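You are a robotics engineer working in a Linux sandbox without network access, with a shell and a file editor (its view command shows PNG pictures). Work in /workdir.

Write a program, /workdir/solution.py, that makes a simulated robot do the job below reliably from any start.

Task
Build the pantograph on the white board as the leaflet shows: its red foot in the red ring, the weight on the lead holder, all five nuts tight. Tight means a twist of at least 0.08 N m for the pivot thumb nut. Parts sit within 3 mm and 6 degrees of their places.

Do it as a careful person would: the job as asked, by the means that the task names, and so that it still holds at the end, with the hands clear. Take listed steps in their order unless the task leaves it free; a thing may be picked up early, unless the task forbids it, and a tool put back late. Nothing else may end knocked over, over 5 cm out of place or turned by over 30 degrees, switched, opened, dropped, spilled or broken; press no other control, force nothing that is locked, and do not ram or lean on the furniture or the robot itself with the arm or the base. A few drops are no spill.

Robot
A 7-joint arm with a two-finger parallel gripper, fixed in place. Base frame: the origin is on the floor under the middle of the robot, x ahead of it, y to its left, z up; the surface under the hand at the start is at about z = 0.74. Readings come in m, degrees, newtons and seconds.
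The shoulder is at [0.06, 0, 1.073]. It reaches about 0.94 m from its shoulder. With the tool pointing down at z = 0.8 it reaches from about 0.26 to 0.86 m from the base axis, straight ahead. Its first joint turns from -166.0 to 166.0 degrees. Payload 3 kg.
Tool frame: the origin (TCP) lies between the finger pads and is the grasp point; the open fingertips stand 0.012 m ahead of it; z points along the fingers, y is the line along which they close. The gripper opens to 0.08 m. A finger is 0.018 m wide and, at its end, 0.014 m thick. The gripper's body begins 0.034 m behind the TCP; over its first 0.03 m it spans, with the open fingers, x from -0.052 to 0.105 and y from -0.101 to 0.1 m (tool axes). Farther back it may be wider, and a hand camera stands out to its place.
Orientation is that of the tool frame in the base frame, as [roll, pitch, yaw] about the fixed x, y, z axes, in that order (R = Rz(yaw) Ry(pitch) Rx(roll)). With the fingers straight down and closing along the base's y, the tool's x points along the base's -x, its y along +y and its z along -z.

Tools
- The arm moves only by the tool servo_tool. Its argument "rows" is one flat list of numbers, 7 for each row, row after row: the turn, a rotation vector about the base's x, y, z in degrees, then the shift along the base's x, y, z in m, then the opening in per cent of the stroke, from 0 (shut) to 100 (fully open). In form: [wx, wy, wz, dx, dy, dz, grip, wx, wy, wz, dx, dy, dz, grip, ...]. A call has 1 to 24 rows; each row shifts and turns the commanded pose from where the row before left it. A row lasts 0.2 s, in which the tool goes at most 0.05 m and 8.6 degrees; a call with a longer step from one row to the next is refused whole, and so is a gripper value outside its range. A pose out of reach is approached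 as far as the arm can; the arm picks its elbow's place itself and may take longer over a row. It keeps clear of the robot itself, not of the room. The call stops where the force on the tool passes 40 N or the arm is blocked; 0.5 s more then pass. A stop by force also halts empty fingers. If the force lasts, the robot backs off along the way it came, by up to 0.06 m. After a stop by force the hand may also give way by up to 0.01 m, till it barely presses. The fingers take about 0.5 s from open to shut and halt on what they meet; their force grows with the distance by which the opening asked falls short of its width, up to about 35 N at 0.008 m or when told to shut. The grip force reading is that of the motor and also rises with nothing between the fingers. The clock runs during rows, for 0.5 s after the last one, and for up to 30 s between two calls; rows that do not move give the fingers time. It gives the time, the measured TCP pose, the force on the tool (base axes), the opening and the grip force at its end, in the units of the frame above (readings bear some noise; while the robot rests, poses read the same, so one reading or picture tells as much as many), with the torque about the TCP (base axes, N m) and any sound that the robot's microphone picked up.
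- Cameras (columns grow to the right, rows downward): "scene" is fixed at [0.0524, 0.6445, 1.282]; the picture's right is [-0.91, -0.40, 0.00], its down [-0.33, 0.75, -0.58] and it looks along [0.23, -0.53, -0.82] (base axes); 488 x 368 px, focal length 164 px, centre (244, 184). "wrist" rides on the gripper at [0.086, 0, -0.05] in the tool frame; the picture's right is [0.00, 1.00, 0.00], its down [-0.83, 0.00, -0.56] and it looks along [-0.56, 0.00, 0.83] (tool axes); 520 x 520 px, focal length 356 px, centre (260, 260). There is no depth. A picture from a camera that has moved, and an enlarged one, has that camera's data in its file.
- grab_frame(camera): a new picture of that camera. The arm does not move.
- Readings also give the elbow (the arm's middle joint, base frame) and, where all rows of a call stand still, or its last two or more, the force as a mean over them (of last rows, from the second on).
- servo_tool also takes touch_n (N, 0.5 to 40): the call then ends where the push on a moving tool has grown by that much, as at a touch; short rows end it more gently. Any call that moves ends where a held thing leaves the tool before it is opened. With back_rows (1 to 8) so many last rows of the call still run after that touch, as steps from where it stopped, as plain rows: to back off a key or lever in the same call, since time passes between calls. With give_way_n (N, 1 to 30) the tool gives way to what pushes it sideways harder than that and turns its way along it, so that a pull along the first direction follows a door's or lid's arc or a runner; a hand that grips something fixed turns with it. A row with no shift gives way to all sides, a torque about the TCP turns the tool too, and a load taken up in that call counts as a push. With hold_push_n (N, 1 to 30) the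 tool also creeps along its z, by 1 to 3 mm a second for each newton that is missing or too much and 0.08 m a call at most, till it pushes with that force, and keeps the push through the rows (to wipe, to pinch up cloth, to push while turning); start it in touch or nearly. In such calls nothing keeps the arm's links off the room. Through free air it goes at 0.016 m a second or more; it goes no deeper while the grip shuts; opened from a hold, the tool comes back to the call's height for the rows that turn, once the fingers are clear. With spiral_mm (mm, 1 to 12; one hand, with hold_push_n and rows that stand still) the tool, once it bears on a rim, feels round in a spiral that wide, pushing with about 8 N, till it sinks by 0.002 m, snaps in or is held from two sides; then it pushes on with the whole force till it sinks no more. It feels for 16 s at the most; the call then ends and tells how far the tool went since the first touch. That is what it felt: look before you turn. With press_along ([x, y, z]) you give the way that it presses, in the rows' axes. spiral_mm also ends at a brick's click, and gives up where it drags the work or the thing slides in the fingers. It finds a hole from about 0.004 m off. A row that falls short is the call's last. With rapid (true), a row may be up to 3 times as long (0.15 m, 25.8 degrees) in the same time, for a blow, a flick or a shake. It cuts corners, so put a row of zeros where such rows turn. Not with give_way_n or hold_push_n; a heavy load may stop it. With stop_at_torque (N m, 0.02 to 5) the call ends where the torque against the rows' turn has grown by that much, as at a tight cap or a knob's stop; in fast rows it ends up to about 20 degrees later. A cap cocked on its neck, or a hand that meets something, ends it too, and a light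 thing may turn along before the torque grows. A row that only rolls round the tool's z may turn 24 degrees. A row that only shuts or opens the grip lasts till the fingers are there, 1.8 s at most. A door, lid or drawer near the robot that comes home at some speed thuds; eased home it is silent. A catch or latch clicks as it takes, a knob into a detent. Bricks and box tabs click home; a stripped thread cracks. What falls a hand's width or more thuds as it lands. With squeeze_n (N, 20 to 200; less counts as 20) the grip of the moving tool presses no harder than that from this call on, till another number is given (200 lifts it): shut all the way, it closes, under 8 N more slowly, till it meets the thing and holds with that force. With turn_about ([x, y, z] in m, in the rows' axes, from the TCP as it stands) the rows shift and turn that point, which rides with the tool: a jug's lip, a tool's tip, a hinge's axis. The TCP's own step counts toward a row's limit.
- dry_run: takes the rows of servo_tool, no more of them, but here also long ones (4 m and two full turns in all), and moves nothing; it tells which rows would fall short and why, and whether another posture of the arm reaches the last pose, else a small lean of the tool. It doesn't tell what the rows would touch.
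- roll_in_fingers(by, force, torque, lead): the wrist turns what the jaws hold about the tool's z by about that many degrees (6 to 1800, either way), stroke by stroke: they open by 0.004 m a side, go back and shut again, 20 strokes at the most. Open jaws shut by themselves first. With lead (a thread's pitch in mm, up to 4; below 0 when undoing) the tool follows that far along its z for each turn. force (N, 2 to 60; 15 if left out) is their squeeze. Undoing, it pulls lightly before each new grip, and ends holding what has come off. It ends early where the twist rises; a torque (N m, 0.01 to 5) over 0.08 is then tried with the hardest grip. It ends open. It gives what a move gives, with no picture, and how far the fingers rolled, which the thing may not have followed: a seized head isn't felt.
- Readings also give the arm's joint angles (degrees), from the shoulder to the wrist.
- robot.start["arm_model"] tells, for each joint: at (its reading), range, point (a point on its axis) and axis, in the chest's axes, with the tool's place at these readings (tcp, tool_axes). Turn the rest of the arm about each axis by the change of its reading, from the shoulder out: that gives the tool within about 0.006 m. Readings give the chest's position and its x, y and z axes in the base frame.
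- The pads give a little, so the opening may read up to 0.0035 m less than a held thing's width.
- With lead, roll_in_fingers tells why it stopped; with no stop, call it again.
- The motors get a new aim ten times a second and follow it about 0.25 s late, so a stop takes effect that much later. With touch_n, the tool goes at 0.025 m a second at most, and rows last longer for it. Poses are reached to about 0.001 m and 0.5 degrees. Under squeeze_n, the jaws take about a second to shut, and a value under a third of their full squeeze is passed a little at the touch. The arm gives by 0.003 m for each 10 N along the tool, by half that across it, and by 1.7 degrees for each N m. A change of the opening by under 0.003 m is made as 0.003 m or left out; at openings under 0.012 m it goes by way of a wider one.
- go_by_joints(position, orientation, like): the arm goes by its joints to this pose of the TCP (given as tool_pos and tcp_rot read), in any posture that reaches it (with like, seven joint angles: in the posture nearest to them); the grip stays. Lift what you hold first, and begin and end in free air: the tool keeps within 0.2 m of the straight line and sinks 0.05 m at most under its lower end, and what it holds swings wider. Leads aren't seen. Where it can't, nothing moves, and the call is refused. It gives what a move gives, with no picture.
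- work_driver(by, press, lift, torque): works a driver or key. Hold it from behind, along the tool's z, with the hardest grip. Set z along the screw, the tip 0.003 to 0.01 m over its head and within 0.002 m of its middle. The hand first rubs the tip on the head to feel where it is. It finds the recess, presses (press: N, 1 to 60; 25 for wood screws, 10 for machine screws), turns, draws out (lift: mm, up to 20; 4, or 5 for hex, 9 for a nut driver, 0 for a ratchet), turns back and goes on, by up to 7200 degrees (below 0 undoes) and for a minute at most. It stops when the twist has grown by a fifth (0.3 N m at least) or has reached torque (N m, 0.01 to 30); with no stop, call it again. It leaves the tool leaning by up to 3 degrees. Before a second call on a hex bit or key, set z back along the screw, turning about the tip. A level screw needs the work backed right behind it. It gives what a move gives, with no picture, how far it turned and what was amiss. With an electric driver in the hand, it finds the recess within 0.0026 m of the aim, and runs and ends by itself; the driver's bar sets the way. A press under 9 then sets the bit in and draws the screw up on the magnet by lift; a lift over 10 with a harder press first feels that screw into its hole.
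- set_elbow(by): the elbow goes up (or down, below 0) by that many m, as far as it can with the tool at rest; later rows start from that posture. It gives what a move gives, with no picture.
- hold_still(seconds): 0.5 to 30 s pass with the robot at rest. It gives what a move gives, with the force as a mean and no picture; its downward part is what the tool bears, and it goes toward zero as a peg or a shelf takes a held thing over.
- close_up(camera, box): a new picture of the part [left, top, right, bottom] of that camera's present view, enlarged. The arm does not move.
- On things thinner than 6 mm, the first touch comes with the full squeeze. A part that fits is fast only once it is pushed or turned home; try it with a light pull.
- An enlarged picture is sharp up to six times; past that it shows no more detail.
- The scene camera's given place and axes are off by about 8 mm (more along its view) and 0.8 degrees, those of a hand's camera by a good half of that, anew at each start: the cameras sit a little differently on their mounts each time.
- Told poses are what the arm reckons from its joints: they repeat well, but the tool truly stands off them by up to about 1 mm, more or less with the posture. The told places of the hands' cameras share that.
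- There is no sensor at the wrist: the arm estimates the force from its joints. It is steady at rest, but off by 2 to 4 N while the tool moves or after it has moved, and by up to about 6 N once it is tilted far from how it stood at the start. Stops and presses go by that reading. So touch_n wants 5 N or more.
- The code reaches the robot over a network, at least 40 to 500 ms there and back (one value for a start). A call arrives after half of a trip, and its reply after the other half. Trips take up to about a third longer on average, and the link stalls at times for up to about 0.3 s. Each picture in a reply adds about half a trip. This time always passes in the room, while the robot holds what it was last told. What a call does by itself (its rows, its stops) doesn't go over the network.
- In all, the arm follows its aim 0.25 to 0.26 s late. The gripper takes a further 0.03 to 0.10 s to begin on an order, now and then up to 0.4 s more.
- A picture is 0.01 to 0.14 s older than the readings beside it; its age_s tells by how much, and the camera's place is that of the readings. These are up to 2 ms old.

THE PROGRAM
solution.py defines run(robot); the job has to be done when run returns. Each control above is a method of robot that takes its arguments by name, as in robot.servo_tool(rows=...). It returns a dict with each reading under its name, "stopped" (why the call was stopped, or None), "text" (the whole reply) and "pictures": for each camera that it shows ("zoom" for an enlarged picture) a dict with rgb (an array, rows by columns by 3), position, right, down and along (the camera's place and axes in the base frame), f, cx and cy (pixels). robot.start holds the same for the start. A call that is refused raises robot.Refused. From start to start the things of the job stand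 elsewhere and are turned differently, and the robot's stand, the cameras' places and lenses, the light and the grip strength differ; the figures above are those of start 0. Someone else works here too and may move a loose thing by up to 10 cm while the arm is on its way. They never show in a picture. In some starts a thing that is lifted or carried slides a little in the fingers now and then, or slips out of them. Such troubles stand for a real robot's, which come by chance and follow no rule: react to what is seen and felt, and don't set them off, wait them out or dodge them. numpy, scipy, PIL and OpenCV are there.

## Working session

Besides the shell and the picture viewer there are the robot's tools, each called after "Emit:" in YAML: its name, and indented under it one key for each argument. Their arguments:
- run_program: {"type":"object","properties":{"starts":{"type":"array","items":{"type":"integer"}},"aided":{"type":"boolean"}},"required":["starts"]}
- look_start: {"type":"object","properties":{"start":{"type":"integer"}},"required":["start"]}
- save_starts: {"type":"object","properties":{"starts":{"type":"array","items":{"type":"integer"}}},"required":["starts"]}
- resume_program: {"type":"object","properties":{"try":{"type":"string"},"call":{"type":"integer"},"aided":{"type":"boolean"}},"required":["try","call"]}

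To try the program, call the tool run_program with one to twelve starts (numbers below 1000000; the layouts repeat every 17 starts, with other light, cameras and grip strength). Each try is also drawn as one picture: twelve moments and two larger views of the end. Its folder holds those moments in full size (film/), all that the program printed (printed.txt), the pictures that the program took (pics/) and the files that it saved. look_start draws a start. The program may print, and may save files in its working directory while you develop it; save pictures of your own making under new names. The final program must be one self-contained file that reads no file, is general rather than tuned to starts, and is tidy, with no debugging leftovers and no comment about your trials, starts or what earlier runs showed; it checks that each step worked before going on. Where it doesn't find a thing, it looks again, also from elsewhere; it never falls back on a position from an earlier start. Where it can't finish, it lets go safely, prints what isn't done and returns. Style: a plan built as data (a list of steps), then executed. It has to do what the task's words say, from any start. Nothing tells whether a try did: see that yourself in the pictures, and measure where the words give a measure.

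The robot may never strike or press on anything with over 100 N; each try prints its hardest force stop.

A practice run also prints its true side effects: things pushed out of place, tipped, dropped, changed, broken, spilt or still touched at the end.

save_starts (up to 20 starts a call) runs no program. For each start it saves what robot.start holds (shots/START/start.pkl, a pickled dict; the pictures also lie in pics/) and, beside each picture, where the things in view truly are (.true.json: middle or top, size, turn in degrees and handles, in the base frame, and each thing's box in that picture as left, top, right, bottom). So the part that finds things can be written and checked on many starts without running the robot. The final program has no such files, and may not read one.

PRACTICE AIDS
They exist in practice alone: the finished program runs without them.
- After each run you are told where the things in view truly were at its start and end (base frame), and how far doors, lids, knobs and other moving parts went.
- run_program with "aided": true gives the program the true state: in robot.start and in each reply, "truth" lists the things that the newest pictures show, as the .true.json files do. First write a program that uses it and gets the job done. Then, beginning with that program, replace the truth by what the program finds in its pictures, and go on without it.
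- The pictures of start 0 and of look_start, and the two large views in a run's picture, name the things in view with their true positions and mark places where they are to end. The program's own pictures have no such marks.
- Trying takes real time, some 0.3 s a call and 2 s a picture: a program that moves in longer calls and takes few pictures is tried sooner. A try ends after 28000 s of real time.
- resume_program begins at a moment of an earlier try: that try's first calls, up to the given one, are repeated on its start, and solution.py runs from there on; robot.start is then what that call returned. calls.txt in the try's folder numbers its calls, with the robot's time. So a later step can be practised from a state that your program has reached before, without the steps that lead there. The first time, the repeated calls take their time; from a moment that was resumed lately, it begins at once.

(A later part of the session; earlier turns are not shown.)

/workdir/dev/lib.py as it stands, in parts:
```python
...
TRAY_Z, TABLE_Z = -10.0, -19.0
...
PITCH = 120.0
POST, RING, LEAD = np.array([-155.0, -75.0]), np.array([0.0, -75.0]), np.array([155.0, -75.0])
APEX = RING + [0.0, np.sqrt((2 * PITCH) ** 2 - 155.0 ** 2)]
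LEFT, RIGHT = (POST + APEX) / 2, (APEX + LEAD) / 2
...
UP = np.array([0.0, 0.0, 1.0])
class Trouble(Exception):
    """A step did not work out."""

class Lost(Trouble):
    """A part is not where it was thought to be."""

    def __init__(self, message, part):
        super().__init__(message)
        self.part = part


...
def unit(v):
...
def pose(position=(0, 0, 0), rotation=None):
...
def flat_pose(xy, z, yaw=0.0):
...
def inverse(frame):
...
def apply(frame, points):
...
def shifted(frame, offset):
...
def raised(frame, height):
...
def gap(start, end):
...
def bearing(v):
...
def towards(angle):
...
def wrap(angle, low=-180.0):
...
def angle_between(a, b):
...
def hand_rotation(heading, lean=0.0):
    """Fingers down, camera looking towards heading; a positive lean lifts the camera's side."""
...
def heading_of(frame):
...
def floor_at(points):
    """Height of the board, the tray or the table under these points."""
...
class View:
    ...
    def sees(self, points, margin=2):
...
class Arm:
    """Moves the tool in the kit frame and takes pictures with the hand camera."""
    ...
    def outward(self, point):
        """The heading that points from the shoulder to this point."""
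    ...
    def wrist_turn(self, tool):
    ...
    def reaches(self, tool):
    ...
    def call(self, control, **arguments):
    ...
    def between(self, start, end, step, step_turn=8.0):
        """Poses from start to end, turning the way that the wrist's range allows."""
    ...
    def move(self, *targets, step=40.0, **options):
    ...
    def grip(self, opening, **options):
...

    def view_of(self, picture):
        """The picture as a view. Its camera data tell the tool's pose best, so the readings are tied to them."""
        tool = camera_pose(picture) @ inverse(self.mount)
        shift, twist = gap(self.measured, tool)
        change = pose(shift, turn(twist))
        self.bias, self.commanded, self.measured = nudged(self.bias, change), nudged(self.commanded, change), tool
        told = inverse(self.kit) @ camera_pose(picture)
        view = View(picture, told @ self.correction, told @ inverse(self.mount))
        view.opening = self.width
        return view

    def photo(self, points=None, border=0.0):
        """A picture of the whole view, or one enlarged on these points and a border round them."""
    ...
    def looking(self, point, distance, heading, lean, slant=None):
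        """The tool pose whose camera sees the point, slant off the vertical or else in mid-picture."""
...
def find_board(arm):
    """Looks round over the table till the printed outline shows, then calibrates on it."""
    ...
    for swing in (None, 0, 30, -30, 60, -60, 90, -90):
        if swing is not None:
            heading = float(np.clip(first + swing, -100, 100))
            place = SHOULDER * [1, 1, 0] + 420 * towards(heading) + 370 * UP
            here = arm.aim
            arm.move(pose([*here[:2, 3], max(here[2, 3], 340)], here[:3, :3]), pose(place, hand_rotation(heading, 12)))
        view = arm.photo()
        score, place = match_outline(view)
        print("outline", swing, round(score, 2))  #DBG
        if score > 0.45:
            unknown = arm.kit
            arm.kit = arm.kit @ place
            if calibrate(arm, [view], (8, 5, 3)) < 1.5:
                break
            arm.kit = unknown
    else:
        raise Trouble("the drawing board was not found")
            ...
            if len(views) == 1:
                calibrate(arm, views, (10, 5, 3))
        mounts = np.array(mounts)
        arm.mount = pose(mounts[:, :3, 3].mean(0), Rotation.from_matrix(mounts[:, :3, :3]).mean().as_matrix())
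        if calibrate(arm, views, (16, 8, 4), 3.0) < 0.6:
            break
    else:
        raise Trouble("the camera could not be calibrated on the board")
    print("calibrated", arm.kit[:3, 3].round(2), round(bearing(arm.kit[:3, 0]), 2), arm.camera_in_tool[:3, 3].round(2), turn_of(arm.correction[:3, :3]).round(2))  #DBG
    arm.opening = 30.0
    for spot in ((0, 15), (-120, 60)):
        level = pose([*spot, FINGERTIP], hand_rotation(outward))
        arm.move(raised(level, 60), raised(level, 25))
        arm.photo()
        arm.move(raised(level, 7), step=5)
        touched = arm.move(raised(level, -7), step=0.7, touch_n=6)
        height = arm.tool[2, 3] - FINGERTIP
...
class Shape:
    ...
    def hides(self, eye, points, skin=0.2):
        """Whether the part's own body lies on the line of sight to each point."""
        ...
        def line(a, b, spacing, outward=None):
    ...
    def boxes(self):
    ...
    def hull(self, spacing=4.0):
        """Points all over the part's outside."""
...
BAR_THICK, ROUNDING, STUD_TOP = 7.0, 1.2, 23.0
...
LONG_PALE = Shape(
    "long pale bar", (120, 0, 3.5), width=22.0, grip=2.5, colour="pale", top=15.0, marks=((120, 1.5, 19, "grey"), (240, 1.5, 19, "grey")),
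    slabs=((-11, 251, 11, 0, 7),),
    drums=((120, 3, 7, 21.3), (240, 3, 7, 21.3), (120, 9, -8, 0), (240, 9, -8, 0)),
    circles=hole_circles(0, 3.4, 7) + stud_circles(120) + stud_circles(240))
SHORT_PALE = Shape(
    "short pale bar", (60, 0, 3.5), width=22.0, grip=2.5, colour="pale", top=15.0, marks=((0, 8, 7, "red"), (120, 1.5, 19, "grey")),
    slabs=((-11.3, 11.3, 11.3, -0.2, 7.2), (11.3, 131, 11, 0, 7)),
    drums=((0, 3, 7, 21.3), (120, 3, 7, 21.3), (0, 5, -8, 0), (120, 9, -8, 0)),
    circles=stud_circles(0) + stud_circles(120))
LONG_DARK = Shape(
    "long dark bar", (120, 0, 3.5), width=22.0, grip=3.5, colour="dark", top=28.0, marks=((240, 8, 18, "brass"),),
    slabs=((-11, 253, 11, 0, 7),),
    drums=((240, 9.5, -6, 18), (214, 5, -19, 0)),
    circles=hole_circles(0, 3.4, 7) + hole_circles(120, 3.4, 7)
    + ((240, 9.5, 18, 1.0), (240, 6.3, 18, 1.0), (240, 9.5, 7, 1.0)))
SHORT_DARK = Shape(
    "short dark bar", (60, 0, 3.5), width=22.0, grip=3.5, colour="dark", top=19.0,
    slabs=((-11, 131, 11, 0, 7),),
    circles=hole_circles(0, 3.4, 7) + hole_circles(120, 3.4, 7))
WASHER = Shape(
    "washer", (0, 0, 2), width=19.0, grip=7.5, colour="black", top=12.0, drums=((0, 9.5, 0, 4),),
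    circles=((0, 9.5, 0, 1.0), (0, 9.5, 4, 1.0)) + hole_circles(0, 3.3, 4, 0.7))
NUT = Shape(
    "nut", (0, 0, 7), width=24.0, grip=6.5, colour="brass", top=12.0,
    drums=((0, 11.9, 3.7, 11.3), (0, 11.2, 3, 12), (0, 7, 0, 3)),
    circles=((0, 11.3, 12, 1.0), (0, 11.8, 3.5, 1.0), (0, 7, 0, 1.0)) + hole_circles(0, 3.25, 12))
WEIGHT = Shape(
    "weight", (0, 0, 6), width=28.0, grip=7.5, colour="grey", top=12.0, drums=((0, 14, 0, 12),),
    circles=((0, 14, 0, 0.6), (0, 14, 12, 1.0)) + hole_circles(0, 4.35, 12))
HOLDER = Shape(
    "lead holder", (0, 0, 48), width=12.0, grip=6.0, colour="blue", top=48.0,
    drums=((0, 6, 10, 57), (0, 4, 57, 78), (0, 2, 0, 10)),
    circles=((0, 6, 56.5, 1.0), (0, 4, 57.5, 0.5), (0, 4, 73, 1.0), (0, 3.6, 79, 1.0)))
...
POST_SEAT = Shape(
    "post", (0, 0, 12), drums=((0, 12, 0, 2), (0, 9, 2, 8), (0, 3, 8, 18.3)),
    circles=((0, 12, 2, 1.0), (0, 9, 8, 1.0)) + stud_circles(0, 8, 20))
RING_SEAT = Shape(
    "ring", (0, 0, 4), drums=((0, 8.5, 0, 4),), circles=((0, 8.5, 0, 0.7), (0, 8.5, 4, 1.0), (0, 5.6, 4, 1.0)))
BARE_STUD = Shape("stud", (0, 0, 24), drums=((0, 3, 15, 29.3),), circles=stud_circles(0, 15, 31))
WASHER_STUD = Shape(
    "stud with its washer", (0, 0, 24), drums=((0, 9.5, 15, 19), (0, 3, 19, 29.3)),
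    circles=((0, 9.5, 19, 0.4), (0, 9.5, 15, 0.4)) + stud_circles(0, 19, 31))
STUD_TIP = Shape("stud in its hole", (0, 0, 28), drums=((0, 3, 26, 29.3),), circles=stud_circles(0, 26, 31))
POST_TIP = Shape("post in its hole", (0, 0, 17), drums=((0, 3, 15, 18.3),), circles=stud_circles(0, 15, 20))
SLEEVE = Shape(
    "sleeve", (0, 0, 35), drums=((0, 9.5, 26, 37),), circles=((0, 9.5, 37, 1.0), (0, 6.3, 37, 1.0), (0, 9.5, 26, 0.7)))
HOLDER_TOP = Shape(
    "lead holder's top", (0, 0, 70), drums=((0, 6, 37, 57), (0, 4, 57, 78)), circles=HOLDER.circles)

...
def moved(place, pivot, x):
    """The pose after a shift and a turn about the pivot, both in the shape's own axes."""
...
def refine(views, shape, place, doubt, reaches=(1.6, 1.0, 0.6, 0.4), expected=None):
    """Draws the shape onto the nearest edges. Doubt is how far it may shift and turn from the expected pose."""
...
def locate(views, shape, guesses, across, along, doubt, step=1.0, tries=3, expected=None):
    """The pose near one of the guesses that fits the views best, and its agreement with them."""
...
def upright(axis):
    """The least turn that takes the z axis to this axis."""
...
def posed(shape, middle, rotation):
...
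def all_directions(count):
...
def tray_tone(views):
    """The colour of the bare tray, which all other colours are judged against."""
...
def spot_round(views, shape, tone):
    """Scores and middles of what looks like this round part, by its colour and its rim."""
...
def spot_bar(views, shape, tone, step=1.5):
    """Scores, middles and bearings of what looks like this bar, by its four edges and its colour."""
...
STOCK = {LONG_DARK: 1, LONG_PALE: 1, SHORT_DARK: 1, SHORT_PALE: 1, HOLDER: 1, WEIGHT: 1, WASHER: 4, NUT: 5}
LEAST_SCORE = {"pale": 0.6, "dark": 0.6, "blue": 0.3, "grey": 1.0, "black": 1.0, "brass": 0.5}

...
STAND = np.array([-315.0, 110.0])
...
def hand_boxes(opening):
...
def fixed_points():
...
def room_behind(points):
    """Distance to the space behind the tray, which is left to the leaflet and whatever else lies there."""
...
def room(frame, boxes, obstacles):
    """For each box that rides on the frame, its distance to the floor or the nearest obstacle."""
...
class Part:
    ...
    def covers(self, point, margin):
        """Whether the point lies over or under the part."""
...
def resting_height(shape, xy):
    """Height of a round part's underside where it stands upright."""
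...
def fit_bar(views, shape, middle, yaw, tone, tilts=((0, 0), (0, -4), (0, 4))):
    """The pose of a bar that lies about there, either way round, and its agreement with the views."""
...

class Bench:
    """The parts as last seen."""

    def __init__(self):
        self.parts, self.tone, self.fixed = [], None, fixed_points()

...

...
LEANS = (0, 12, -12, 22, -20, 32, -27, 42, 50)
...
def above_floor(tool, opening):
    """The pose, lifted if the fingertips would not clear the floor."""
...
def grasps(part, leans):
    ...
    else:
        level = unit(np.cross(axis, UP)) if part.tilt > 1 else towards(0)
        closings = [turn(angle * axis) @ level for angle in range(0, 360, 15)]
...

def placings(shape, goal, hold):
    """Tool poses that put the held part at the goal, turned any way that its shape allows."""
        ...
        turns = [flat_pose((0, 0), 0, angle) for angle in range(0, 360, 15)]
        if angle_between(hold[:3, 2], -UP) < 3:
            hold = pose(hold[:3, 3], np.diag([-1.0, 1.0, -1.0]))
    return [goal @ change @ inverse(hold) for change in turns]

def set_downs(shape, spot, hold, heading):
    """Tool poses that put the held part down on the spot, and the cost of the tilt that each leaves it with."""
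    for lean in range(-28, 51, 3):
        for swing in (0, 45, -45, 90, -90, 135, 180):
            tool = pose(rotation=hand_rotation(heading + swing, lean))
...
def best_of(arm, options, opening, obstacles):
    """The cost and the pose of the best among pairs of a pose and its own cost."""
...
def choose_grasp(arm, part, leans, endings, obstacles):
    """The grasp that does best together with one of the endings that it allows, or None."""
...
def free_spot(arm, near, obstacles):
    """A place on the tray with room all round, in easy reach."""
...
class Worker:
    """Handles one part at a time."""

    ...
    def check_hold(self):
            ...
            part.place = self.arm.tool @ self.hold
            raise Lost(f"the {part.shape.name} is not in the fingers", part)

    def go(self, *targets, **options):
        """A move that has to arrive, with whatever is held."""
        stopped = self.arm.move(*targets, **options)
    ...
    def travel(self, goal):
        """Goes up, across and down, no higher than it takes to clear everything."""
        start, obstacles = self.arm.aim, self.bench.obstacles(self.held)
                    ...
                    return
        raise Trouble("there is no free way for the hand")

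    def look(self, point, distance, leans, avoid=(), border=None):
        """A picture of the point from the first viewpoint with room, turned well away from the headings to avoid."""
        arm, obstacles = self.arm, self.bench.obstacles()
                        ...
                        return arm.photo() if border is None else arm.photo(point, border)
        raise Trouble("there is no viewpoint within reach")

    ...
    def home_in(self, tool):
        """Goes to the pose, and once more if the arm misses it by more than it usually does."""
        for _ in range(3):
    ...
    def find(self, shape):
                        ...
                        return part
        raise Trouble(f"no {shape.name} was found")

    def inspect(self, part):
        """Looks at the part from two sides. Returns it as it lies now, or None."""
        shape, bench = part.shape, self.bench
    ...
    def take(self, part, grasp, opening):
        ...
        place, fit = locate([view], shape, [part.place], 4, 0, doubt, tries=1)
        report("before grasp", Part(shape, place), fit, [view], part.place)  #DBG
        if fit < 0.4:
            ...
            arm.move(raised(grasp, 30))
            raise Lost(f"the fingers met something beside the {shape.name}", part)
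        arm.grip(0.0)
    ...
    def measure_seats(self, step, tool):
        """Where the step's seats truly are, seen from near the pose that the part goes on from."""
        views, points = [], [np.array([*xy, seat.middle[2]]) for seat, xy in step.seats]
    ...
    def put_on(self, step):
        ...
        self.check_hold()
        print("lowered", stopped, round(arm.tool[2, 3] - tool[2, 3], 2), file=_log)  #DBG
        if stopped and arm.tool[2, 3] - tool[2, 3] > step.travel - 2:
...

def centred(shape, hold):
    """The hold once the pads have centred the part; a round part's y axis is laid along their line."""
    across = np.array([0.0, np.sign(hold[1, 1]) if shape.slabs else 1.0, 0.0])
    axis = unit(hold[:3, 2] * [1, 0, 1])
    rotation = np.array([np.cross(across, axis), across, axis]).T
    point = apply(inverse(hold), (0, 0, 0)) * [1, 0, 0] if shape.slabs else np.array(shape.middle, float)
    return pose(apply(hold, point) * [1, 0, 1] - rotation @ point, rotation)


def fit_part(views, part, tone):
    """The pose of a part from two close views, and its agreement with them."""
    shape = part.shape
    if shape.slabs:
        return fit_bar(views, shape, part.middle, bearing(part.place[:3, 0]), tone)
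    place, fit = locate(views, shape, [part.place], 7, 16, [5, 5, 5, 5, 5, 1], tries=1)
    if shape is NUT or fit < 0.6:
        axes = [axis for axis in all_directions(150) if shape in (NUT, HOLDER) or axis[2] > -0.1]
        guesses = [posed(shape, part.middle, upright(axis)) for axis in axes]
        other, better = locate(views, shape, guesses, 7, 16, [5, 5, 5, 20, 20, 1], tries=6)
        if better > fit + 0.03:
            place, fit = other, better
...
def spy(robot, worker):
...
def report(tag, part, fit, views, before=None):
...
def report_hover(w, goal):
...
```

```bash
cd /workdir; d=$(ls -d runs/* | tail -1); echo $d; cat $d/trace.txt | cut -c1-500; cat runs/016_start34/calls.txt | tail -10
```

```text
runs/017_start34
   # 79 232.9 hold_still {'seconds': 0.5} [-153.8  -74.4   28.2] h35.3 l1.5 F [1.0, 0.4, 0.6] T [0.07, -0.07, 0.07] w 0.0369 0.0 q7 67.8 
   # 80 243.4 roll_in_fingers {'by': 180, 'force': 15, 'torque': 0.12, 'lead': 1.0} [-153.9  -74.5   28.2] h33.2 l1.3 F [0.4, 0.6, 0.6] T [-0.11, -0.15, 0.1] w 0.0349 0.0 q7 69.6 fingers rolled: 2.0 | strokes: 2 | stopped: the twist at the wrist rose to the torque asked for
   # 81 254.2 roll_in_fingers {'by': 180, 'force': 15, 'torque': 0.2, 'lead': 1.0} [-153.9  -74.5   28.3] h30.2 l1.2 F [0.7, -0.1, 0.4] T [0.13, -0.1, 0.12] w 0.0349 0.0 q7 72.2 fingers rolled: 2.0 | strokes: 2 | stopped: the twist at the wrist rose to the torque asked for
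   # 82 271.6 roll_in_fingers {'by': 180, 'force': 15, 'torque': 0.3, 'lead': 1.0} [-153.1  -74.1   28.1] h30.7 l1.4 F [0.2, 1.3, 0.1] T [-0.2, -0.12, 0.15] w 0.035 0.0 q7 73.6 fingers rolled: 180.0 | strokes: 2
   # 83 289.1 roll_in_fingers {'by': 180, 'force': 15, 'torque': 0.5, 'lead': 1.0} [-154.4  -74.4   28.3] h30.9 l1.6 F [0.9, -0.5, -1.0] T [0.04, -0.04, 0.08] w 0.0349 0.1 q7 71.8 fingers rolled: 180.0 | strokes: 2
   # 84 304.7 roll_in_fingers {'by': 180, 'force': 15, 'torque': 1.0, 'lead': 1.0} [-154.   -74.7   28.7] h30.9 l1.7 F [1.7, 0.9, -0.9] T [-0.19, 0.01, 0.13] w 0.0349 0.0 q7 72.1 fingers rolled: 180.0 | strokes: 2
77 117.5 s servo_tool
78 117.5 s grab_frame
79 118.7 s hold_still
80 158.4 s roll_in_fingers
81 158.5 s close_up
82 206.7 s roll_in_fingers
83 206.7 s close_up
84 231.7 s roll_in_fingers
85 231.8 s close_up
86 232.7 s servo_tool
```

```bash
cd /workdir
python3 - <<'E'
p='/workdir/dev/src/g_bench.py'; s=open(p).read()
a=s.index('class Bench')
s=s[:a]+'''def fit_round(views, shape, guess):
    """The pose of a round part that lies about there, any way up, and its agreement with the views."""
    middle, fits = apply(guess, shape.middle), []
    axes = [axis for axis in all_directions(150) if shape in (NUT, HOLDER) or axis[2] > -0.1]
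    for tried, along, free in (([UP], 16, 5), ([-UP] * (shape is NUT), 16, 5), (axes, 36, 20)):
        if tried and (len(tried) == 1 or max(fit for fit, _ in fits) < 0.75):
            guesses = [posed(shape, middle, upright(axis)) for axis in tried]
            place, fit = locate(views, shape, guesses, 8, along, [5, 5, 5, free, free, 1], tries=6)
            outside = apply(place, shape.hull())
            sunk = (floor_at(outside) - outside[:, 2]).max()
            fits.append((fit - np.clip(0.1 * (sunk - 1.5), 0, 0.25), place))
    fit, place = max(fits, key=lambda entry: entry[0])
    middle, axis = apply(place, shape.middle), place[:3, 2]
    if shape in (WASHER, WEIGHT) and axis[2] < 0:
        axis = -axis
    if abs(axis[2]) > np.cos(np.radians(5)) and shape is not HOLDER:
        axis = np.sign(axis[2]) * UP
    place = posed(shape, middle, upright(axis))
    rest = resting_height(shape, middle[:2])
    if axis[2] == 1 and abs(place[2, 3] - rest) < 2.5:
        place = refine(views, shape, flat_pose(middle, rest), [2, 2, 0.01, 0.01, 0.01, 0.01])
    return place, fit


class Bench:
    """The parts as last seen."""

    def __init__(self):
        self.parts, self.dismissed, self.tone, self.fixed = [], [], None, fixed_points()

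    def loose(self, shape):
        return [part for part in self.parts if part.shape is shape and not part.fitted]

    def likeliest(self, shape):
        def merit(part):
            return part.score - sum(other.shape is shape and np.linalg.norm(other.middle - part.middle) < 15
                                    for other in self.dismissed)

        return max(self.loose(shape), key=merit, default=None)

    def dismiss(self, part):
        self.parts = [other for other in self.parts if other is not part]
        self.dismissed.append(part)

    def confirm(self, part):
        """Drops what was taken for another part in the same place."""
        self.parts = [other for other in self.parts if other is part or other.fitted or other.shape.slabs
                      or part.shape.slabs or np.linalg.norm((other.middle - part.middle)[:2]) > 11]

    def obstacles(self, without=None):
        return np.concatenate([self.fixed] + [apply(p.place, p.shape.hull()) for p in self.parts if p is not without])

    def in_front_of(self, part):
        """The shapes and poses of the parts that may hide some of this one."""
        return [(p.shape, p.place) for p in self.parts if p is not part and (p.fitted or p.shape.slabs or p.shape is HOLDER)
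                and np.linalg.norm(p.middle - part.middle) < 250]

    def explained(self, views, shape, score, middle, yaw):
        """Whether something known accounts for what was spotted there."""
        if shape.slabs:
            return any(p.shape.slabs and p.shape.colour == shape.colour
                       and all(p.covers(middle + s * towards(yaw), 6) for s in (-40, 0, 40)) for p in self.parts)
        known = [(p.shape, p.place) for p in self.parts
                 if not p.shape.slabs and (p.fitted or p.shape is shape or p.score > score + 0.3)]
        known += [(SLEEVE, p.place @ pose((2 * PITCH, 0, -19))) for p in self.parts if p.shape is LONG_DARK]
        eye = max((view.eye for view in views), key=lambda eye: unit(eye - middle)[2])
        return room_behind(middle) < -5 or any(
            other.hides(apply(inverse(place), eye), apply(inverse(place), [middle + 0.1 * (middle - eye)]), -1.0)[0]
            for other, place in known + [(POST_SEAT, flat_pose(POST, 0))])

    def take_stock(self, views, shapes=tuple(STOCK)):
        """Forgets the loose parts of these shapes that the views should show, and notes those that they do."""
        self.parts = [p for p in self.parts if p.fitted or p.shape not in shapes
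                      or not any(view.sees(apply(p.place, p.shape.hull(20.0)), 12).all() for view in views)]
        shapes = [s for s in shapes if sum(p.fitted and p.shape is s for p in self.parts) < STOCK[s]]
        for shape in (s for s in shapes if s.slabs):
            for score, middle, yaw in spot_bar(views, shape, self.tone):
                if score > LEAST_SCORE[shape.colour] and not self.explained(views, shape, score, middle, yaw):
                    place, fit = fit_bar(views, shape, middle - BAR_THICK / 2 * UP, yaw, self.tone)
                    if fit > 0.45:
                        self.parts = [p for p in self.parts if p.shape is not shape] + [Part(shape, place, score)]
                        break
        spotted = [(*spot, shape) for shape in shapes if not shape.slabs for spot in spot_round(views, shape, self.tone)]
        if HOLDER in shapes:
            spotted.append((LEAST_SCORE["blue"], np.array([*STAND, TRAY_Z + HOLDER.top]), 0.0, HOLDER))
        for score, middle, yaw, shape in sorted(spotted, key=lambda spot: -spot[0]):
            if score >= LEAST_SCORE[shape.colour] and not self.explained(views, shape, score, middle, yaw):
                self.parts.append(Part(shape, flat_pose(middle, resting_height(shape, middle[:2])), score))


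'''
s=s.replace('"grey": 1.0','"grey": 0.7').replace('"black": 1.0','"black": 0.7')
open(p,'w').write(s)

p='/workdir/dev/src/d_shapes.py'; s=open(p).read()
s=s.replace("drums=((0, 6, 37, 57), (0, 4, 57, 78)), circles=HOLDER.circles","drums=((0, 6, 48, 57), (0, 4, 57, 78)), circles=HOLDER.circles")
open(p,'w').write(s)

p='/workdir/dev/src/h_plan.py'; s=open(p).read()
s=s.replace('''        if angle_between(hold[:3, 2], -UP) < 3:
            hold = pose(hold[:3, 3], np.diag([-1.0, 1.0, -1.0]))
''','')
s=s.replace("if part.tilt > 1 else towards(0)","if 1 < part.tilt < 179 else unit(np.cross(axis, (1, 0, 0)))")
s=s.replace('''    for lean in range(-28, 51, 3):
        for swing in (0, 45, -45, 90, -90, 135, 180):''','''    level = np.degrees(np.arctan2(hold[0, 2], -hold[2, 2]))
    for lean in {float(np.clip(level, low, high)) for low, high in ((-28, 50), (-22, 44), (-12, 36))}:
        for swing in (0, 45, -45, 90, 135, 180):''')
s=s.rstrip()+'''


def centred(shape, hold):
    """The hold once the pads have centred the part; a round part's y axis is laid along their line."""
    across = np.array([0.0, np.sign(hold[1, 1]) if shape.slabs else 1.0, 0.0])
    axis = unit(hold[:3, 2] * [1, 0, 1])
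    rotation = np.array([np.cross(across, axis), across, axis]).T
    point = apply(inverse(hold), (0, 0, 0)) * [1, 0, 0] if shape.slabs else np.array(shape.middle, float)
    return squared(shape, pose(apply(hold, point) * [1, 0, 1] - rotation @ point, rotation))


def squared(shape, hold):
    """The hold, with a flat round part that is all but square to the fingers taken as just so."""
    if shape in (WASHER, NUT, WEIGHT) and angle_between(hold[:3, 2], -UP) < 3:
        return pose(hold[:3, 3], hand_rotation(0))
    return hold


'''
open(p,'w').write(s)

p='/workdir/dev/src/a_head.py'; s=open(p).read()
a=s.index('class Lost'); b=s.index('# ----',a)
s=s[:a]+'''class Disturbed(Trouble):
    """What was built before is no longer as it should be."""


'''+s[b:]
open(p,'w').write(s)
E
python3 - <<'E'
import sys; sys.path.insert(0,'/workdir/dev')
from lib import *
# check sign of the levelling lean
for l0 in (-25,30):
    hold=inverse(pose(rotation=hand_rotation(40,l0)))@pose()
    print(l0,np.degrees(np.arctan2(hold[0,2],-hold[2,2])))
E
cat > dev/src/i_work.py <<'E'
# ---------------------------------------------------------------------------------------------
# Looking at parts, taking them and fitting them
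# ---------------------------------------------------------------------------------------------

TRAY_ENDS = [(-320, 70), (-320, -90), (320, -90), (320, 70)]
WHOLE_KIT = [(-400, -130), (-400, 90), (-150, 50), (-150, -110), (150, -110), (150, 50), (400, 90), (400, -130)]
THREAD_PITCH, TIGHT = 1.0, 0.15


class Worker:
    """Handles one part at a time."""

    def __init__(self, robot):
        self.arm, self.bench = Arm(robot), Bench()
        self.held, self.hold, self.taken_from = None, None, None
        self.placed = {}

    # -- Moving ---------------------------------------------------------------------------------

    def clearance(self, tool, obstacles):
        free = room(tool, hand_boxes(self.arm.opening), obstacles).min()
        return min(free, room(tool @ self.hold, self.held.shape.boxes(), obstacles).min()) if self.held else free

    def check_hold(self, stopped=None):
        """Raises if the fingers have lost their part, which is then looked for under them."""
        if self.held and (abs(self.arm.width - self.held.shape.width) > 4.5 or "left" in (stopped or "")):
            part, self.held = self.held, None
            part.place = self.arm.tool @ self.hold
            part.place = raised(part.place, floor_at(part.middle) + 8 - part.middle[2])
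            part.score = 3.0
            raise Trouble(f"the {part.shape.name} is not in the fingers")

    def go(self, *targets, **options):
        """A move that has to arrive, with whatever is held."""
        stopped = self.arm.move(*targets, **options)
        self.check_hold(stopped)
        shift, twist = gap(self.arm.tool, targets[-1])
        if stopped or np.linalg.norm(shift) > 5 or np.linalg.norm(twist) > 3:
            raise Trouble(f"the hand did not get there: {stopped or 'out of reach'}")

    def lower(self, tool, touch):
        """Goes down to the pose till it touches. Returns how far above the pose it ends."""
        stopped = self.arm.move(tool, step=3.0, touch_n=touch)
        self.check_hold(stopped)
        return self.arm.tool[2, 3] - tool[2, 3] if stopped else 0.0

    def travel(self, goal):
        """Goes up, across and down, no higher than it takes to clear everything."""
        start, obstacles = self.arm.aim, self.bench.obstacles(self.held)
        for lift in (0, 10, 20, 35, 55, 80, 120, 180, 260):
            level = min(start[2, 3], goal[2, 3]) + lift
            first, last = (raised(tool, max(0.0, level - tool[2, 3])) for tool in (start, goal))
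            for aside in (0, 60, 130):
                way = self.arm.between(first, last, 15.0, 4.0)
                way = [shifted(tool, [0, -aside * np.sin(np.pi * (k + 1) / len(way)), 0]) for k, tool in enumerate(way)]
                if all(self.clearance(tool, obstacles) > 10 for tool in [first] + way):
                    if first[2, 3] > start[2, 3] + 1:
                        self.go(first, step=25.0)
                    self.go(*way[::-2][::-1])
                    if last[2, 3] > goal[2, 3] + 1:
                        self.go(goal, step=15.0)
                    return
        raise Trouble("there is no free way for the hand")

    def look(self, point, distance, leans, avoid=(), border=None):
        """A picture of the point from the first viewpoint with room, turned well away from the headings to avoid."""
        arm, obstacles = self.arm, self.bench.obstacles()
        headings = [arm.outward(point) + swing for swing in (0, 45, -45, 90, -85, 135, 180)]
        headings = [h for h in headings if all(abs(wrap(h - other)) > 50 for other in avoid)]
        headings.sort(key=lambda h: abs(arm.wrist_turn(pose(point, hand_rotation(h))) - arm.wrist_turn(arm.aim)))
        for farther in (0, 40, 90):
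            for lean in leans:
                for heading in headings:
                    tool = arm.looking(point, distance + farther, heading, lean)
                    if arm.reaches(tool) and self.clearance(tool, obstacles) > 15:
                        self.travel(tool)
                        return arm.photo() if border is None else arm.photo(point, border)
        raise Trouble("there is no viewpoint within reach")

    def stand_off(self, tool, offset):
        """Goes to the pose shifted along its own axes, or as near to that as there is room and reach."""
        obstacles = self.bench.obstacles(self.held)
        for share in (1.0, 0.5, 0.0):
            for lift in range(0, 61, 6):
                goal = raised(tool @ pose(np.multiply(offset, (share, share, 1))), lift)
                if self.arm.reaches(goal) and self.clearance(goal, obstacles) > 10:
                    return self.travel(goal)
        return self.travel(raised(tool, 45))

    def home_in(self, tool):
        """Goes to the pose, and once more if the arm misses it by more than it usually does."""
        for _ in range(3):
            self.go(tool, step=12.0)
            shift, twist = gap(self.arm.tool, tool)
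            if np.linalg.norm(shift[:2]) < 0.7 and abs(twist[2]) < 0.35:
                break

    # -- Finding --------------------------------------------------------------------------------

    def survey(self, centres):
        self.arm.grip(80.0)
        views = [self.look(np.array([*centre, TRAY_Z]), 330, (28, 18, 8, -4)) for centre in centres]
        if self.bench.tone is None:
            self.bench.tone = tray_tone(views)
        self.bench.take_stock(views)
        print("stock", [(p.shape.name, round(p.score, 1), *p.middle[:2].round().astype(int).tolist()) for p in self.bench.parts if not p.fitted], file=_log)  #DBG

    def find(self, shape):
        """A loose part of this shape, measured from close by. Looks ever farther round where none is at hand."""
        last = self.bench.likeliest(shape)
        nearby = [last.middle[:2] + [0, y] for y in (-40, 40)] if last else TRAY_ENDS
        for centres in (None, nearby, WHOLE_KIT, TRAY_ENDS):
            if centres:
                self.survey(centres)
            for _ in range(len(self.bench.loose(shape)) + 1):
                part = self.bench.likeliest(shape)
                part = part and self.inspect(part)
                if part:
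                    return part
        raise Trouble(f"no {shape.name} was found")

    def inspect(self, part):
        """Looks at the part from two sides. Returns it as it lies now, or None."""
        shape, bench = part.shape, self.bench
        self.arm.grip(80.0)
        size = np.ptp(shape.hull(), axis=0).max()
        above = self.look(part.middle, 170 + 0.5 * size, (30, 20, 10, 0, -10))
        bench.parts.remove(part)
        bench.take_stock([above], [s for s in STOCK if s is shape or not s.slabs])
        near = [p for p in bench.loose(shape) if np.linalg.norm((p.middle - part.middle)[:2]) < 130]
        if not near:
            return None
        part = min(near, key=lambda p: np.linalg.norm(p.middle - part.middle))
        yaw = bearing(part.place[:3, 0])
        avoid = [yaw, yaw + 180] if shape.slabs else [heading_of(above.tool)]
        views = [above, self.look(part.middle, 140 + 0.4 * size, (0, 12, -10, 24), avoid, 0.5 * size + 25)]
        for view in views:
            view.blockers = bench.in_front_of(part)
        if shape.slabs:
            part.place, fit = fit_bar(views, shape, part.middle, yaw, bench.tone)
        else:
            part.place, fit = fit_round(views, shape, part.place)
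        report("inspect", part, fit, views)  #DBG
        if fit < 0.5:
            bench.dismiss(part)
            return None
        bench.confirm(part)
        return part

    # -- Taking and letting go ------------------------------------------------------------------

    def take(self, part, grasp, opening):
        arm, shape = self.arm, part.shape
        hold = inverse(grasp) @ part.place
        arm.grip(opening)
        self.stand_off(grasp, (-50, 0, -70))
        view = arm.photo(apply(part.place, shape.hull(20.0)), 8)
        view.blockers = self.bench.in_front_of(part)
        place, fit = locate([view], shape, [part.place], 4, 0, [2, 2, 0.3, 0.2, 0.2, 1], tries=1)
        report("before grasp", Part(shape, place), fit, [view], part.place)  #DBG
        if fit < 0.45:
            raise Trouble(f"the {shape.name} is no longer where it was")
        part.place = place
        grasp = above_floor(place @ inverse(hold), opening)
        self.travel(raised(grasp, 40 if shape is HOLDER else 25))
        self.home_in(raised(grasp, 14))
        if self.lower(grasp, 8) > 1.5:
            raise Trouble(f"the fingers met something beside the {shape.name}")
        arm.grip(0.0)
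        self.held, self.hold, self.taken_from = part, centred(shape, inverse(arm.tool) @ place), place
        self.check_hold()
        self.go(raised(arm.aim, 45 if shape is HOLDER else 18), step=6.0)
        self.look_in_hand()

    def look_in_hand(self):
        """Measures how the part sits in the fingers. Returns by how many degrees it has turned there."""
        shape, before = self.held.shape, self.hold
        view = self.arm.photo(apply(self.arm.tool @ before, shape.hull(20.0)), 8)
        pads = apply(inverse(before), (0, 0, shape.grip))
        for pitches, across, doubt in (((0,), 1.5, [1.5, 0.5, 0.5, 0.5, 2, 0.5]),
                                       (range(-24, 25, 3), 8, [4, 0.5, 4, 0.5, 6, 0.5])):
            guesses = [moved(view.tool @ before, pads, np.array([0, 0, 0, 0, pitch, 0])) for pitch in pitches]
            place, fit = locate([view], shape, guesses, across, 0, doubt, 0.8, 4)
            report("in hand", Part(shape, place), fit, [view], view.tool @ before)  #DBG
            if fit > (0.7 if len(pitches) == 1 else 0.5):
                self.hold = squared(shape, inverse(view.tool) @ place)
                return angle_between(before[:3, 2], self.hold[:3, 2])
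        raise Trouble(f"the {shape.name} is not seen in the fingers")

    def let_go(self):
        part, arm = self.held, self.arm
        part.place, self.held = arm.tool @ self.hold, None
        arm.grip(part.shape.width + 8)
        self.go(raised(arm.aim, 45), step=10.0)

    def put_down(self, tool):
        self.travel(raised(tool, 45 if self.held.shape is HOLDER else 18))
        self.lower(tool, 6)
        self.let_go()

    def put_back(self):
        if self.held:
            self.put_down(raised(self.taken_from @ inverse(self.hold), 0.5))

    def restage(self, part):
        """Moves a round part to a free spot within easy reach, and turns it as near to upright as the hand can."""
        arm, obstacles = self.arm, self.bench.obstacles(part)
        spot = free_spot(arm, part.middle, obstacles)

        def endings(hold):
            return set_downs(part.shape, spot, hold, arm.outward(spot))

        grasp = choose_grasp(arm, part, LEANS, endings, obstacles)
        if grasp is None:
            self.bench.dismissed.append(part)
            raise Trouble(f"the hand has no room to take the {part.shape.name}")
        self.take(part, *grasp)
        tool = best_of(arm, endings(self.hold), part.shape.width + 8, obstacles)[1]
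        if tool is None:
            raise Trouble(f"the hand has no room to put the {part.shape.name} down")
        self.put_down(tool)
        part.score = 3.0

    def fetch(self, step):
        """Takes a part for the step, held so that it can be fitted."""
        goal = raised(step.goal(), step.drop)
        for _ in range(5):
            part = self.find(step.shape)
            grasp = None
            if step.shape is not NUT or part.tilt < 5:
                grasp = choose_grasp(self.arm, part, (0,) if step.shape is NUT else LEANS,
                                     lambda hold: placings(step.shape, goal, hold), self.bench.obstacles(part))
            if grasp:
                return self.take(part, *grasp)
            if step.shape.slabs:
                break
            self.restage(part)
        raise Trouble(f"the {step.shape.name} cannot be taken as it lies")

    # -- Fitting --------------------------------------------------------------------------------

    def measure_seats(self, step, tool):
        """Where the step's seats truly are, seen from near the pose that the part goes on from."""
        views, found = [], []
        sideways, near = ((0, 32, -45), (0, -32, -45)), ((-50, 0, -step.travel - 45), (0, 0, -step.travel - 22))
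        for offset in sideways if step.shape.slabs else near:
            self.stand_off(tool, offset)
            views.append(self.arm.photo([[*xy, step.seat.middle[2]] for xy in step.sites], 16))
            views[-1].blockers = [(step.shape, views[-1].tool @ self.hold)]
        for xy in step.sites:
            expected = flat_pose(xy, 0)
            place, fit = locate(views, step.seat, [expected], 6, 1, [4, 4, 0.4, 0.3, 0.3, 0.1], 0.8, 1, expected)
            report("seat", Part(step.seat, place), fit, views, expected)  #DBG
            found.append(apply(place, step.seat.middle)[:2])
            if fit < 0.35 or np.linalg.norm(found[-1] - xy) > 5:
                raise Disturbed(f"the {step.seat.name} is not seen in its place")
        return found

    def goal_for(self, step, seats):
        """The part's pose on these seats. The short pale bar is aimed so that the long dark one will span both studs."""
        if step.shape is not SHORT_PALE:
            return step.goal(seats)
        apex = next(apply(p.place, (2 * PITCH, 0, 0))[:2] for p in self.placed.values() if p.shape is LONG_PALE)
        spread = np.degrees(np.arccos(min(1.0, np.linalg.norm(apex - seats[0]) / 2 / PITCH)))
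        return flat_pose(seats[0], step.height, bearing(apex - seats[0]) - spread)

    def put_on(self, step, attempt):
        """Lowers the held part onto its seats. Returns the pose that it is to end in."""
        shape, nominal = step.shape, raised(step.goal(), step.drop)
        tool = best_of(self.arm, placings(shape, nominal, self.hold), shape.width + 8, self.bench.obstacles(self.held))[1]
        if tool is None:
            self.put_back()
            raise Trouble(f"the hand has no room to fit the {shape.name}")
        turned = inverse(nominal) @ tool @ self.hold
        goal = self.goal_for(step, self.measure_seats(step, tool)) @ turned
        self.travel(raised(goal @ inverse(self.hold), step.travel + 12))
        self.look_in_hand()
        if shape is NUT and angle_between(self.hold[:3, 2], -UP) > 4:
            self.put_back()
            raise Trouble("the nut has turned in the fingers")
        tool = shifted(goal @ inverse(self.hold), 1.2 * (attempt > 1) * towards(137.5 * attempt))
        self.home_in(raised(tool, step.travel + 3))
        report_hover(self, goal)  #DBG
        short = step.drop + self.lower(raised(tool, step.drop), 6)
        print("lowered", round(short, 2), file=_log)  #DBG
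        if short > step.enough or (shape.slabs and self.look_in_hand() > 1.5):
            self.go(raised(self.arm.aim, step.travel + 12), step=5.0)
            self.look_in_hand()
            raise Trouble(f"the {shape.name} did not go onto the {step.seat.name}")
        return goal

    def measure_seated(self, part, goal):
        """Whether the part lies at its goal, seen from where the hand is and, for a bar, from above."""
        views = [self.arm.photo(apply(goal, part.shape.hull(20.0)), 10)]
        if part.shape.slabs:
            self.arm.grip(80.0)
            views.append(self.look(part.middle, 150 + np.ptp(part.shape.hull()[:, 0]) / 3, (30, 20, 10, 0)))
        sideways = 2.0 if part.shape.slabs or part.shape is HOLDER else 0.2
        place, fit = locate(views, part.shape, [goal], 5, 0, [sideways, sideways, 3, 0.5, 0.5, 1], 0.8, 1, goal)
        report("seated", Part(part.shape, place), fit, views, goal)  #DBG
        if fit < 0.45:
            return None
        part.place = place
        return part.middle[2] - apply(goal, part.shape.middle)[2]

    def tighten(self, part, goal):
        """Runs the nut down its stud till the twist rises, and sees that it has come home."""
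        arm = self.arm
        part.place, self.held = arm.tool @ self.hold, None
        for by, torque in ((400, TIGHT), (1800, TIGHT), (720, TIGHT), (360, 0.8 * TIGHT), (360, 0.7 * TIGHT)):
            stopped = arm.roll(by, torque, THREAD_PITCH)
            height = self.measure_seated(part, goal)
            print("rolled", by, stopped, height, file=_log)  #DBG
            if height is None or height > 6.5:
                raise Trouble("the nut did not take the thread")
            if "torque" in (stopped or "") and height < 1.5:
                return
        raise Trouble("the nut did not come tight")

    def fit(self, step, attempt):
        if not self.held:
            self.fetch(step)
        part, goal = self.held, self.put_on(step, attempt)
        if step.shape is NUT:
            self.tighten(part, goal)
            self.go(raised(self.arm.aim, 45), step=10.0)
        else:
            self.let_go()
            height = self.measure_seated(part, goal)
            if height is None or abs(height) > 1.8:
                part.score = 3.0
                raise Trouble(f"the {part.shape.name} is not seated")
        part.fitted, self.placed[step] = True, part

    def get_clear(self):
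        """After a trouble: empty fingers open and rise clear."""
        arm = self.arm
        if not self.held:
            arm.grip(max(arm.width + 6, 20.0) if arm.width < 60 else 80.0)
            arm.move(raised(arm.aim, max(0.0, 110 - arm.tool[2, 3])), step=10.0)


E
cat > dev/src/j_run.py <<'E'
# ---------------------------------------------------------------------------------------------
# The plan
# ---------------------------------------------------------------------------------------------

@dataclass(frozen=True, eq=False)
class Step:
    name: str
    shape: Shape
    seat: Shape           # what the part goes onto
    sites: tuple          # where its one or two seats stand
    height: float         # of its underside once it is home
    travel: float         # how far it slides down its seats
    enough: float         # how near to home the hand has to bring it
    drop: float = 0.3     # how far above home it is let go
    yaw: float = 0.0      # where a bar with one seat points

    def goal(self, seats=None):
        """The part's pose on seats that stand at these places."""
        seats = self.sites if seats is None else seats
        if len(seats) == 1:
            return flat_pose(seats[0], self.height, self.yaw)
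        along = unit(seats[1] - seats[0])
        return flat_pose((seats[0] + seats[1] - PITCH * along) / 2, self.height, bearing(along))


STUDS = {"left": LEFT, "top": APEX, "right": RIGHT, "red": RING}
SLANT = bearing(APEX - POST)
PLAN = [
    Step("long pale bar on the post", LONG_PALE, POST_SEAT, (POST,), 8, 12, 8, yaw=SLANT),
    Step("short pale bar with its red foot in the ring", SHORT_PALE, RING_SEAT, (RING,), 8, 4, 2.2, yaw=SLANT),
    *[Step(f"washer on the {name} stud", WASHER, BARE_STUD, (xy,), 15, 16, 12, 3.5) for name, xy in STUDS.items()],
    Step("long dark bar on the top and right studs", LONG_DARK, WASHER_STUD, (APEX, RIGHT), 19, 12, 8),
    Step("short dark bar on the left and red studs", SHORT_DARK, WASHER_STUD, (LEFT, RING), 19, 12, 8),
    Step("nut tight on the post", NUT, POST_TIP, (POST,), 15, 5, 6.5),
    *[Step(f"nut tight on the {name} stud", NUT, STUD_TIP, (xy,), 26, 5, 6.5) for name, xy in STUDS.items()],
    Step("lead holder in the sleeve", HOLDER, SLEEVE, (LEAD,), 0, 37, 12, 1.0),
    Step("weight on the lead holder", WEIGHT, HOLDER_TOP, (LEAD,), 57.5, 22.5, 14, 1.0),
]
ATTEMPTS = 8


def carry_out(worker, step):
    print("STEP", step.name, file=_log)  #DBG
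    for attempt in range(ATTEMPTS):
        try:
            return worker.fit(step, attempt)
        except Trouble as trouble:
            print(f"{step.name}: {trouble}")
            print("TROUBLE", trouble, file=_log)  #DBG
            worker.get_clear()
    raise Trouble(f"{ATTEMPTS} attempts failed")


def run(robot):
    worker = Worker(robot)
    spy(robot, worker)  #DBG
    try:
        find_board(worker.arm)
        worker.survey(TRAY_ENDS)
        for step in PLAN:
            carry_out(worker, step)
    except (Trouble, robot.Refused) as trouble:
        print("Giving up:", trouble)
    for step in PLAN:
        if step not in worker.placed:
            print("Not done:", step.name)
            break  #DBG
    worker.put_back()
    worker.get_clear()
E
python3 - <<'E'
p='/workdir/dev/src/h_plan.py'; s=open(p).read()
s=s.replace("    return [goal @ change @ inverse(hold) for change in turns]","    return [(goal @ change @ inverse(hold), 0.0) for change in turns]")
open(p,'w').write(s)
p='/workdir/dev/src/b_arm.py'; s=open(p).read()
s=s.replace('''    def view_of(self''','''    def roll(self, by, torque, lead):
        """Rolls what is between the fingers about their axis. Returns why that stopped early, or None."""
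        stopped = self.call("roll_in_fingers", by=by, force=15, torque=torque, lead=lead)["stopped"]
        self.commanded, self.opening = self.measured.copy(), self.width
        return stopped

    def view_of(self''')
open(p,'w').write(s)
p='/workdir/dev/src/c_board.py'; s=open(p).read()
s=s.replace(', 2))  #DBG',', 2), file=_log)  #DBG').replace('.round(2))  #DBG','.round(2), file=_log)  #DBG')
open(p,'w').write(s)
E
python3 dev/build.py; python3 -m pyflakes solution.py 2>/dev/null | head; grep -n "print" solution.py | grep -v _log
```

```text
-25 -25.0
30 29.999999999999996
346:# Finding the board and calibrating the camera on its printed outline
355:    """Points on the long printed lines, clear of crossings, post and drawing, and their directions."""
469:    """Looks round over the table till the printed outline shows, then calibrates on it."""
1667:            print(f"{step.name}: {trouble}")
1682:        print("Giving up:", trouble)
1685:            print("Not done:", step.name)
1694:np.set_printoptions(suppress=True, linewidth=200)
```

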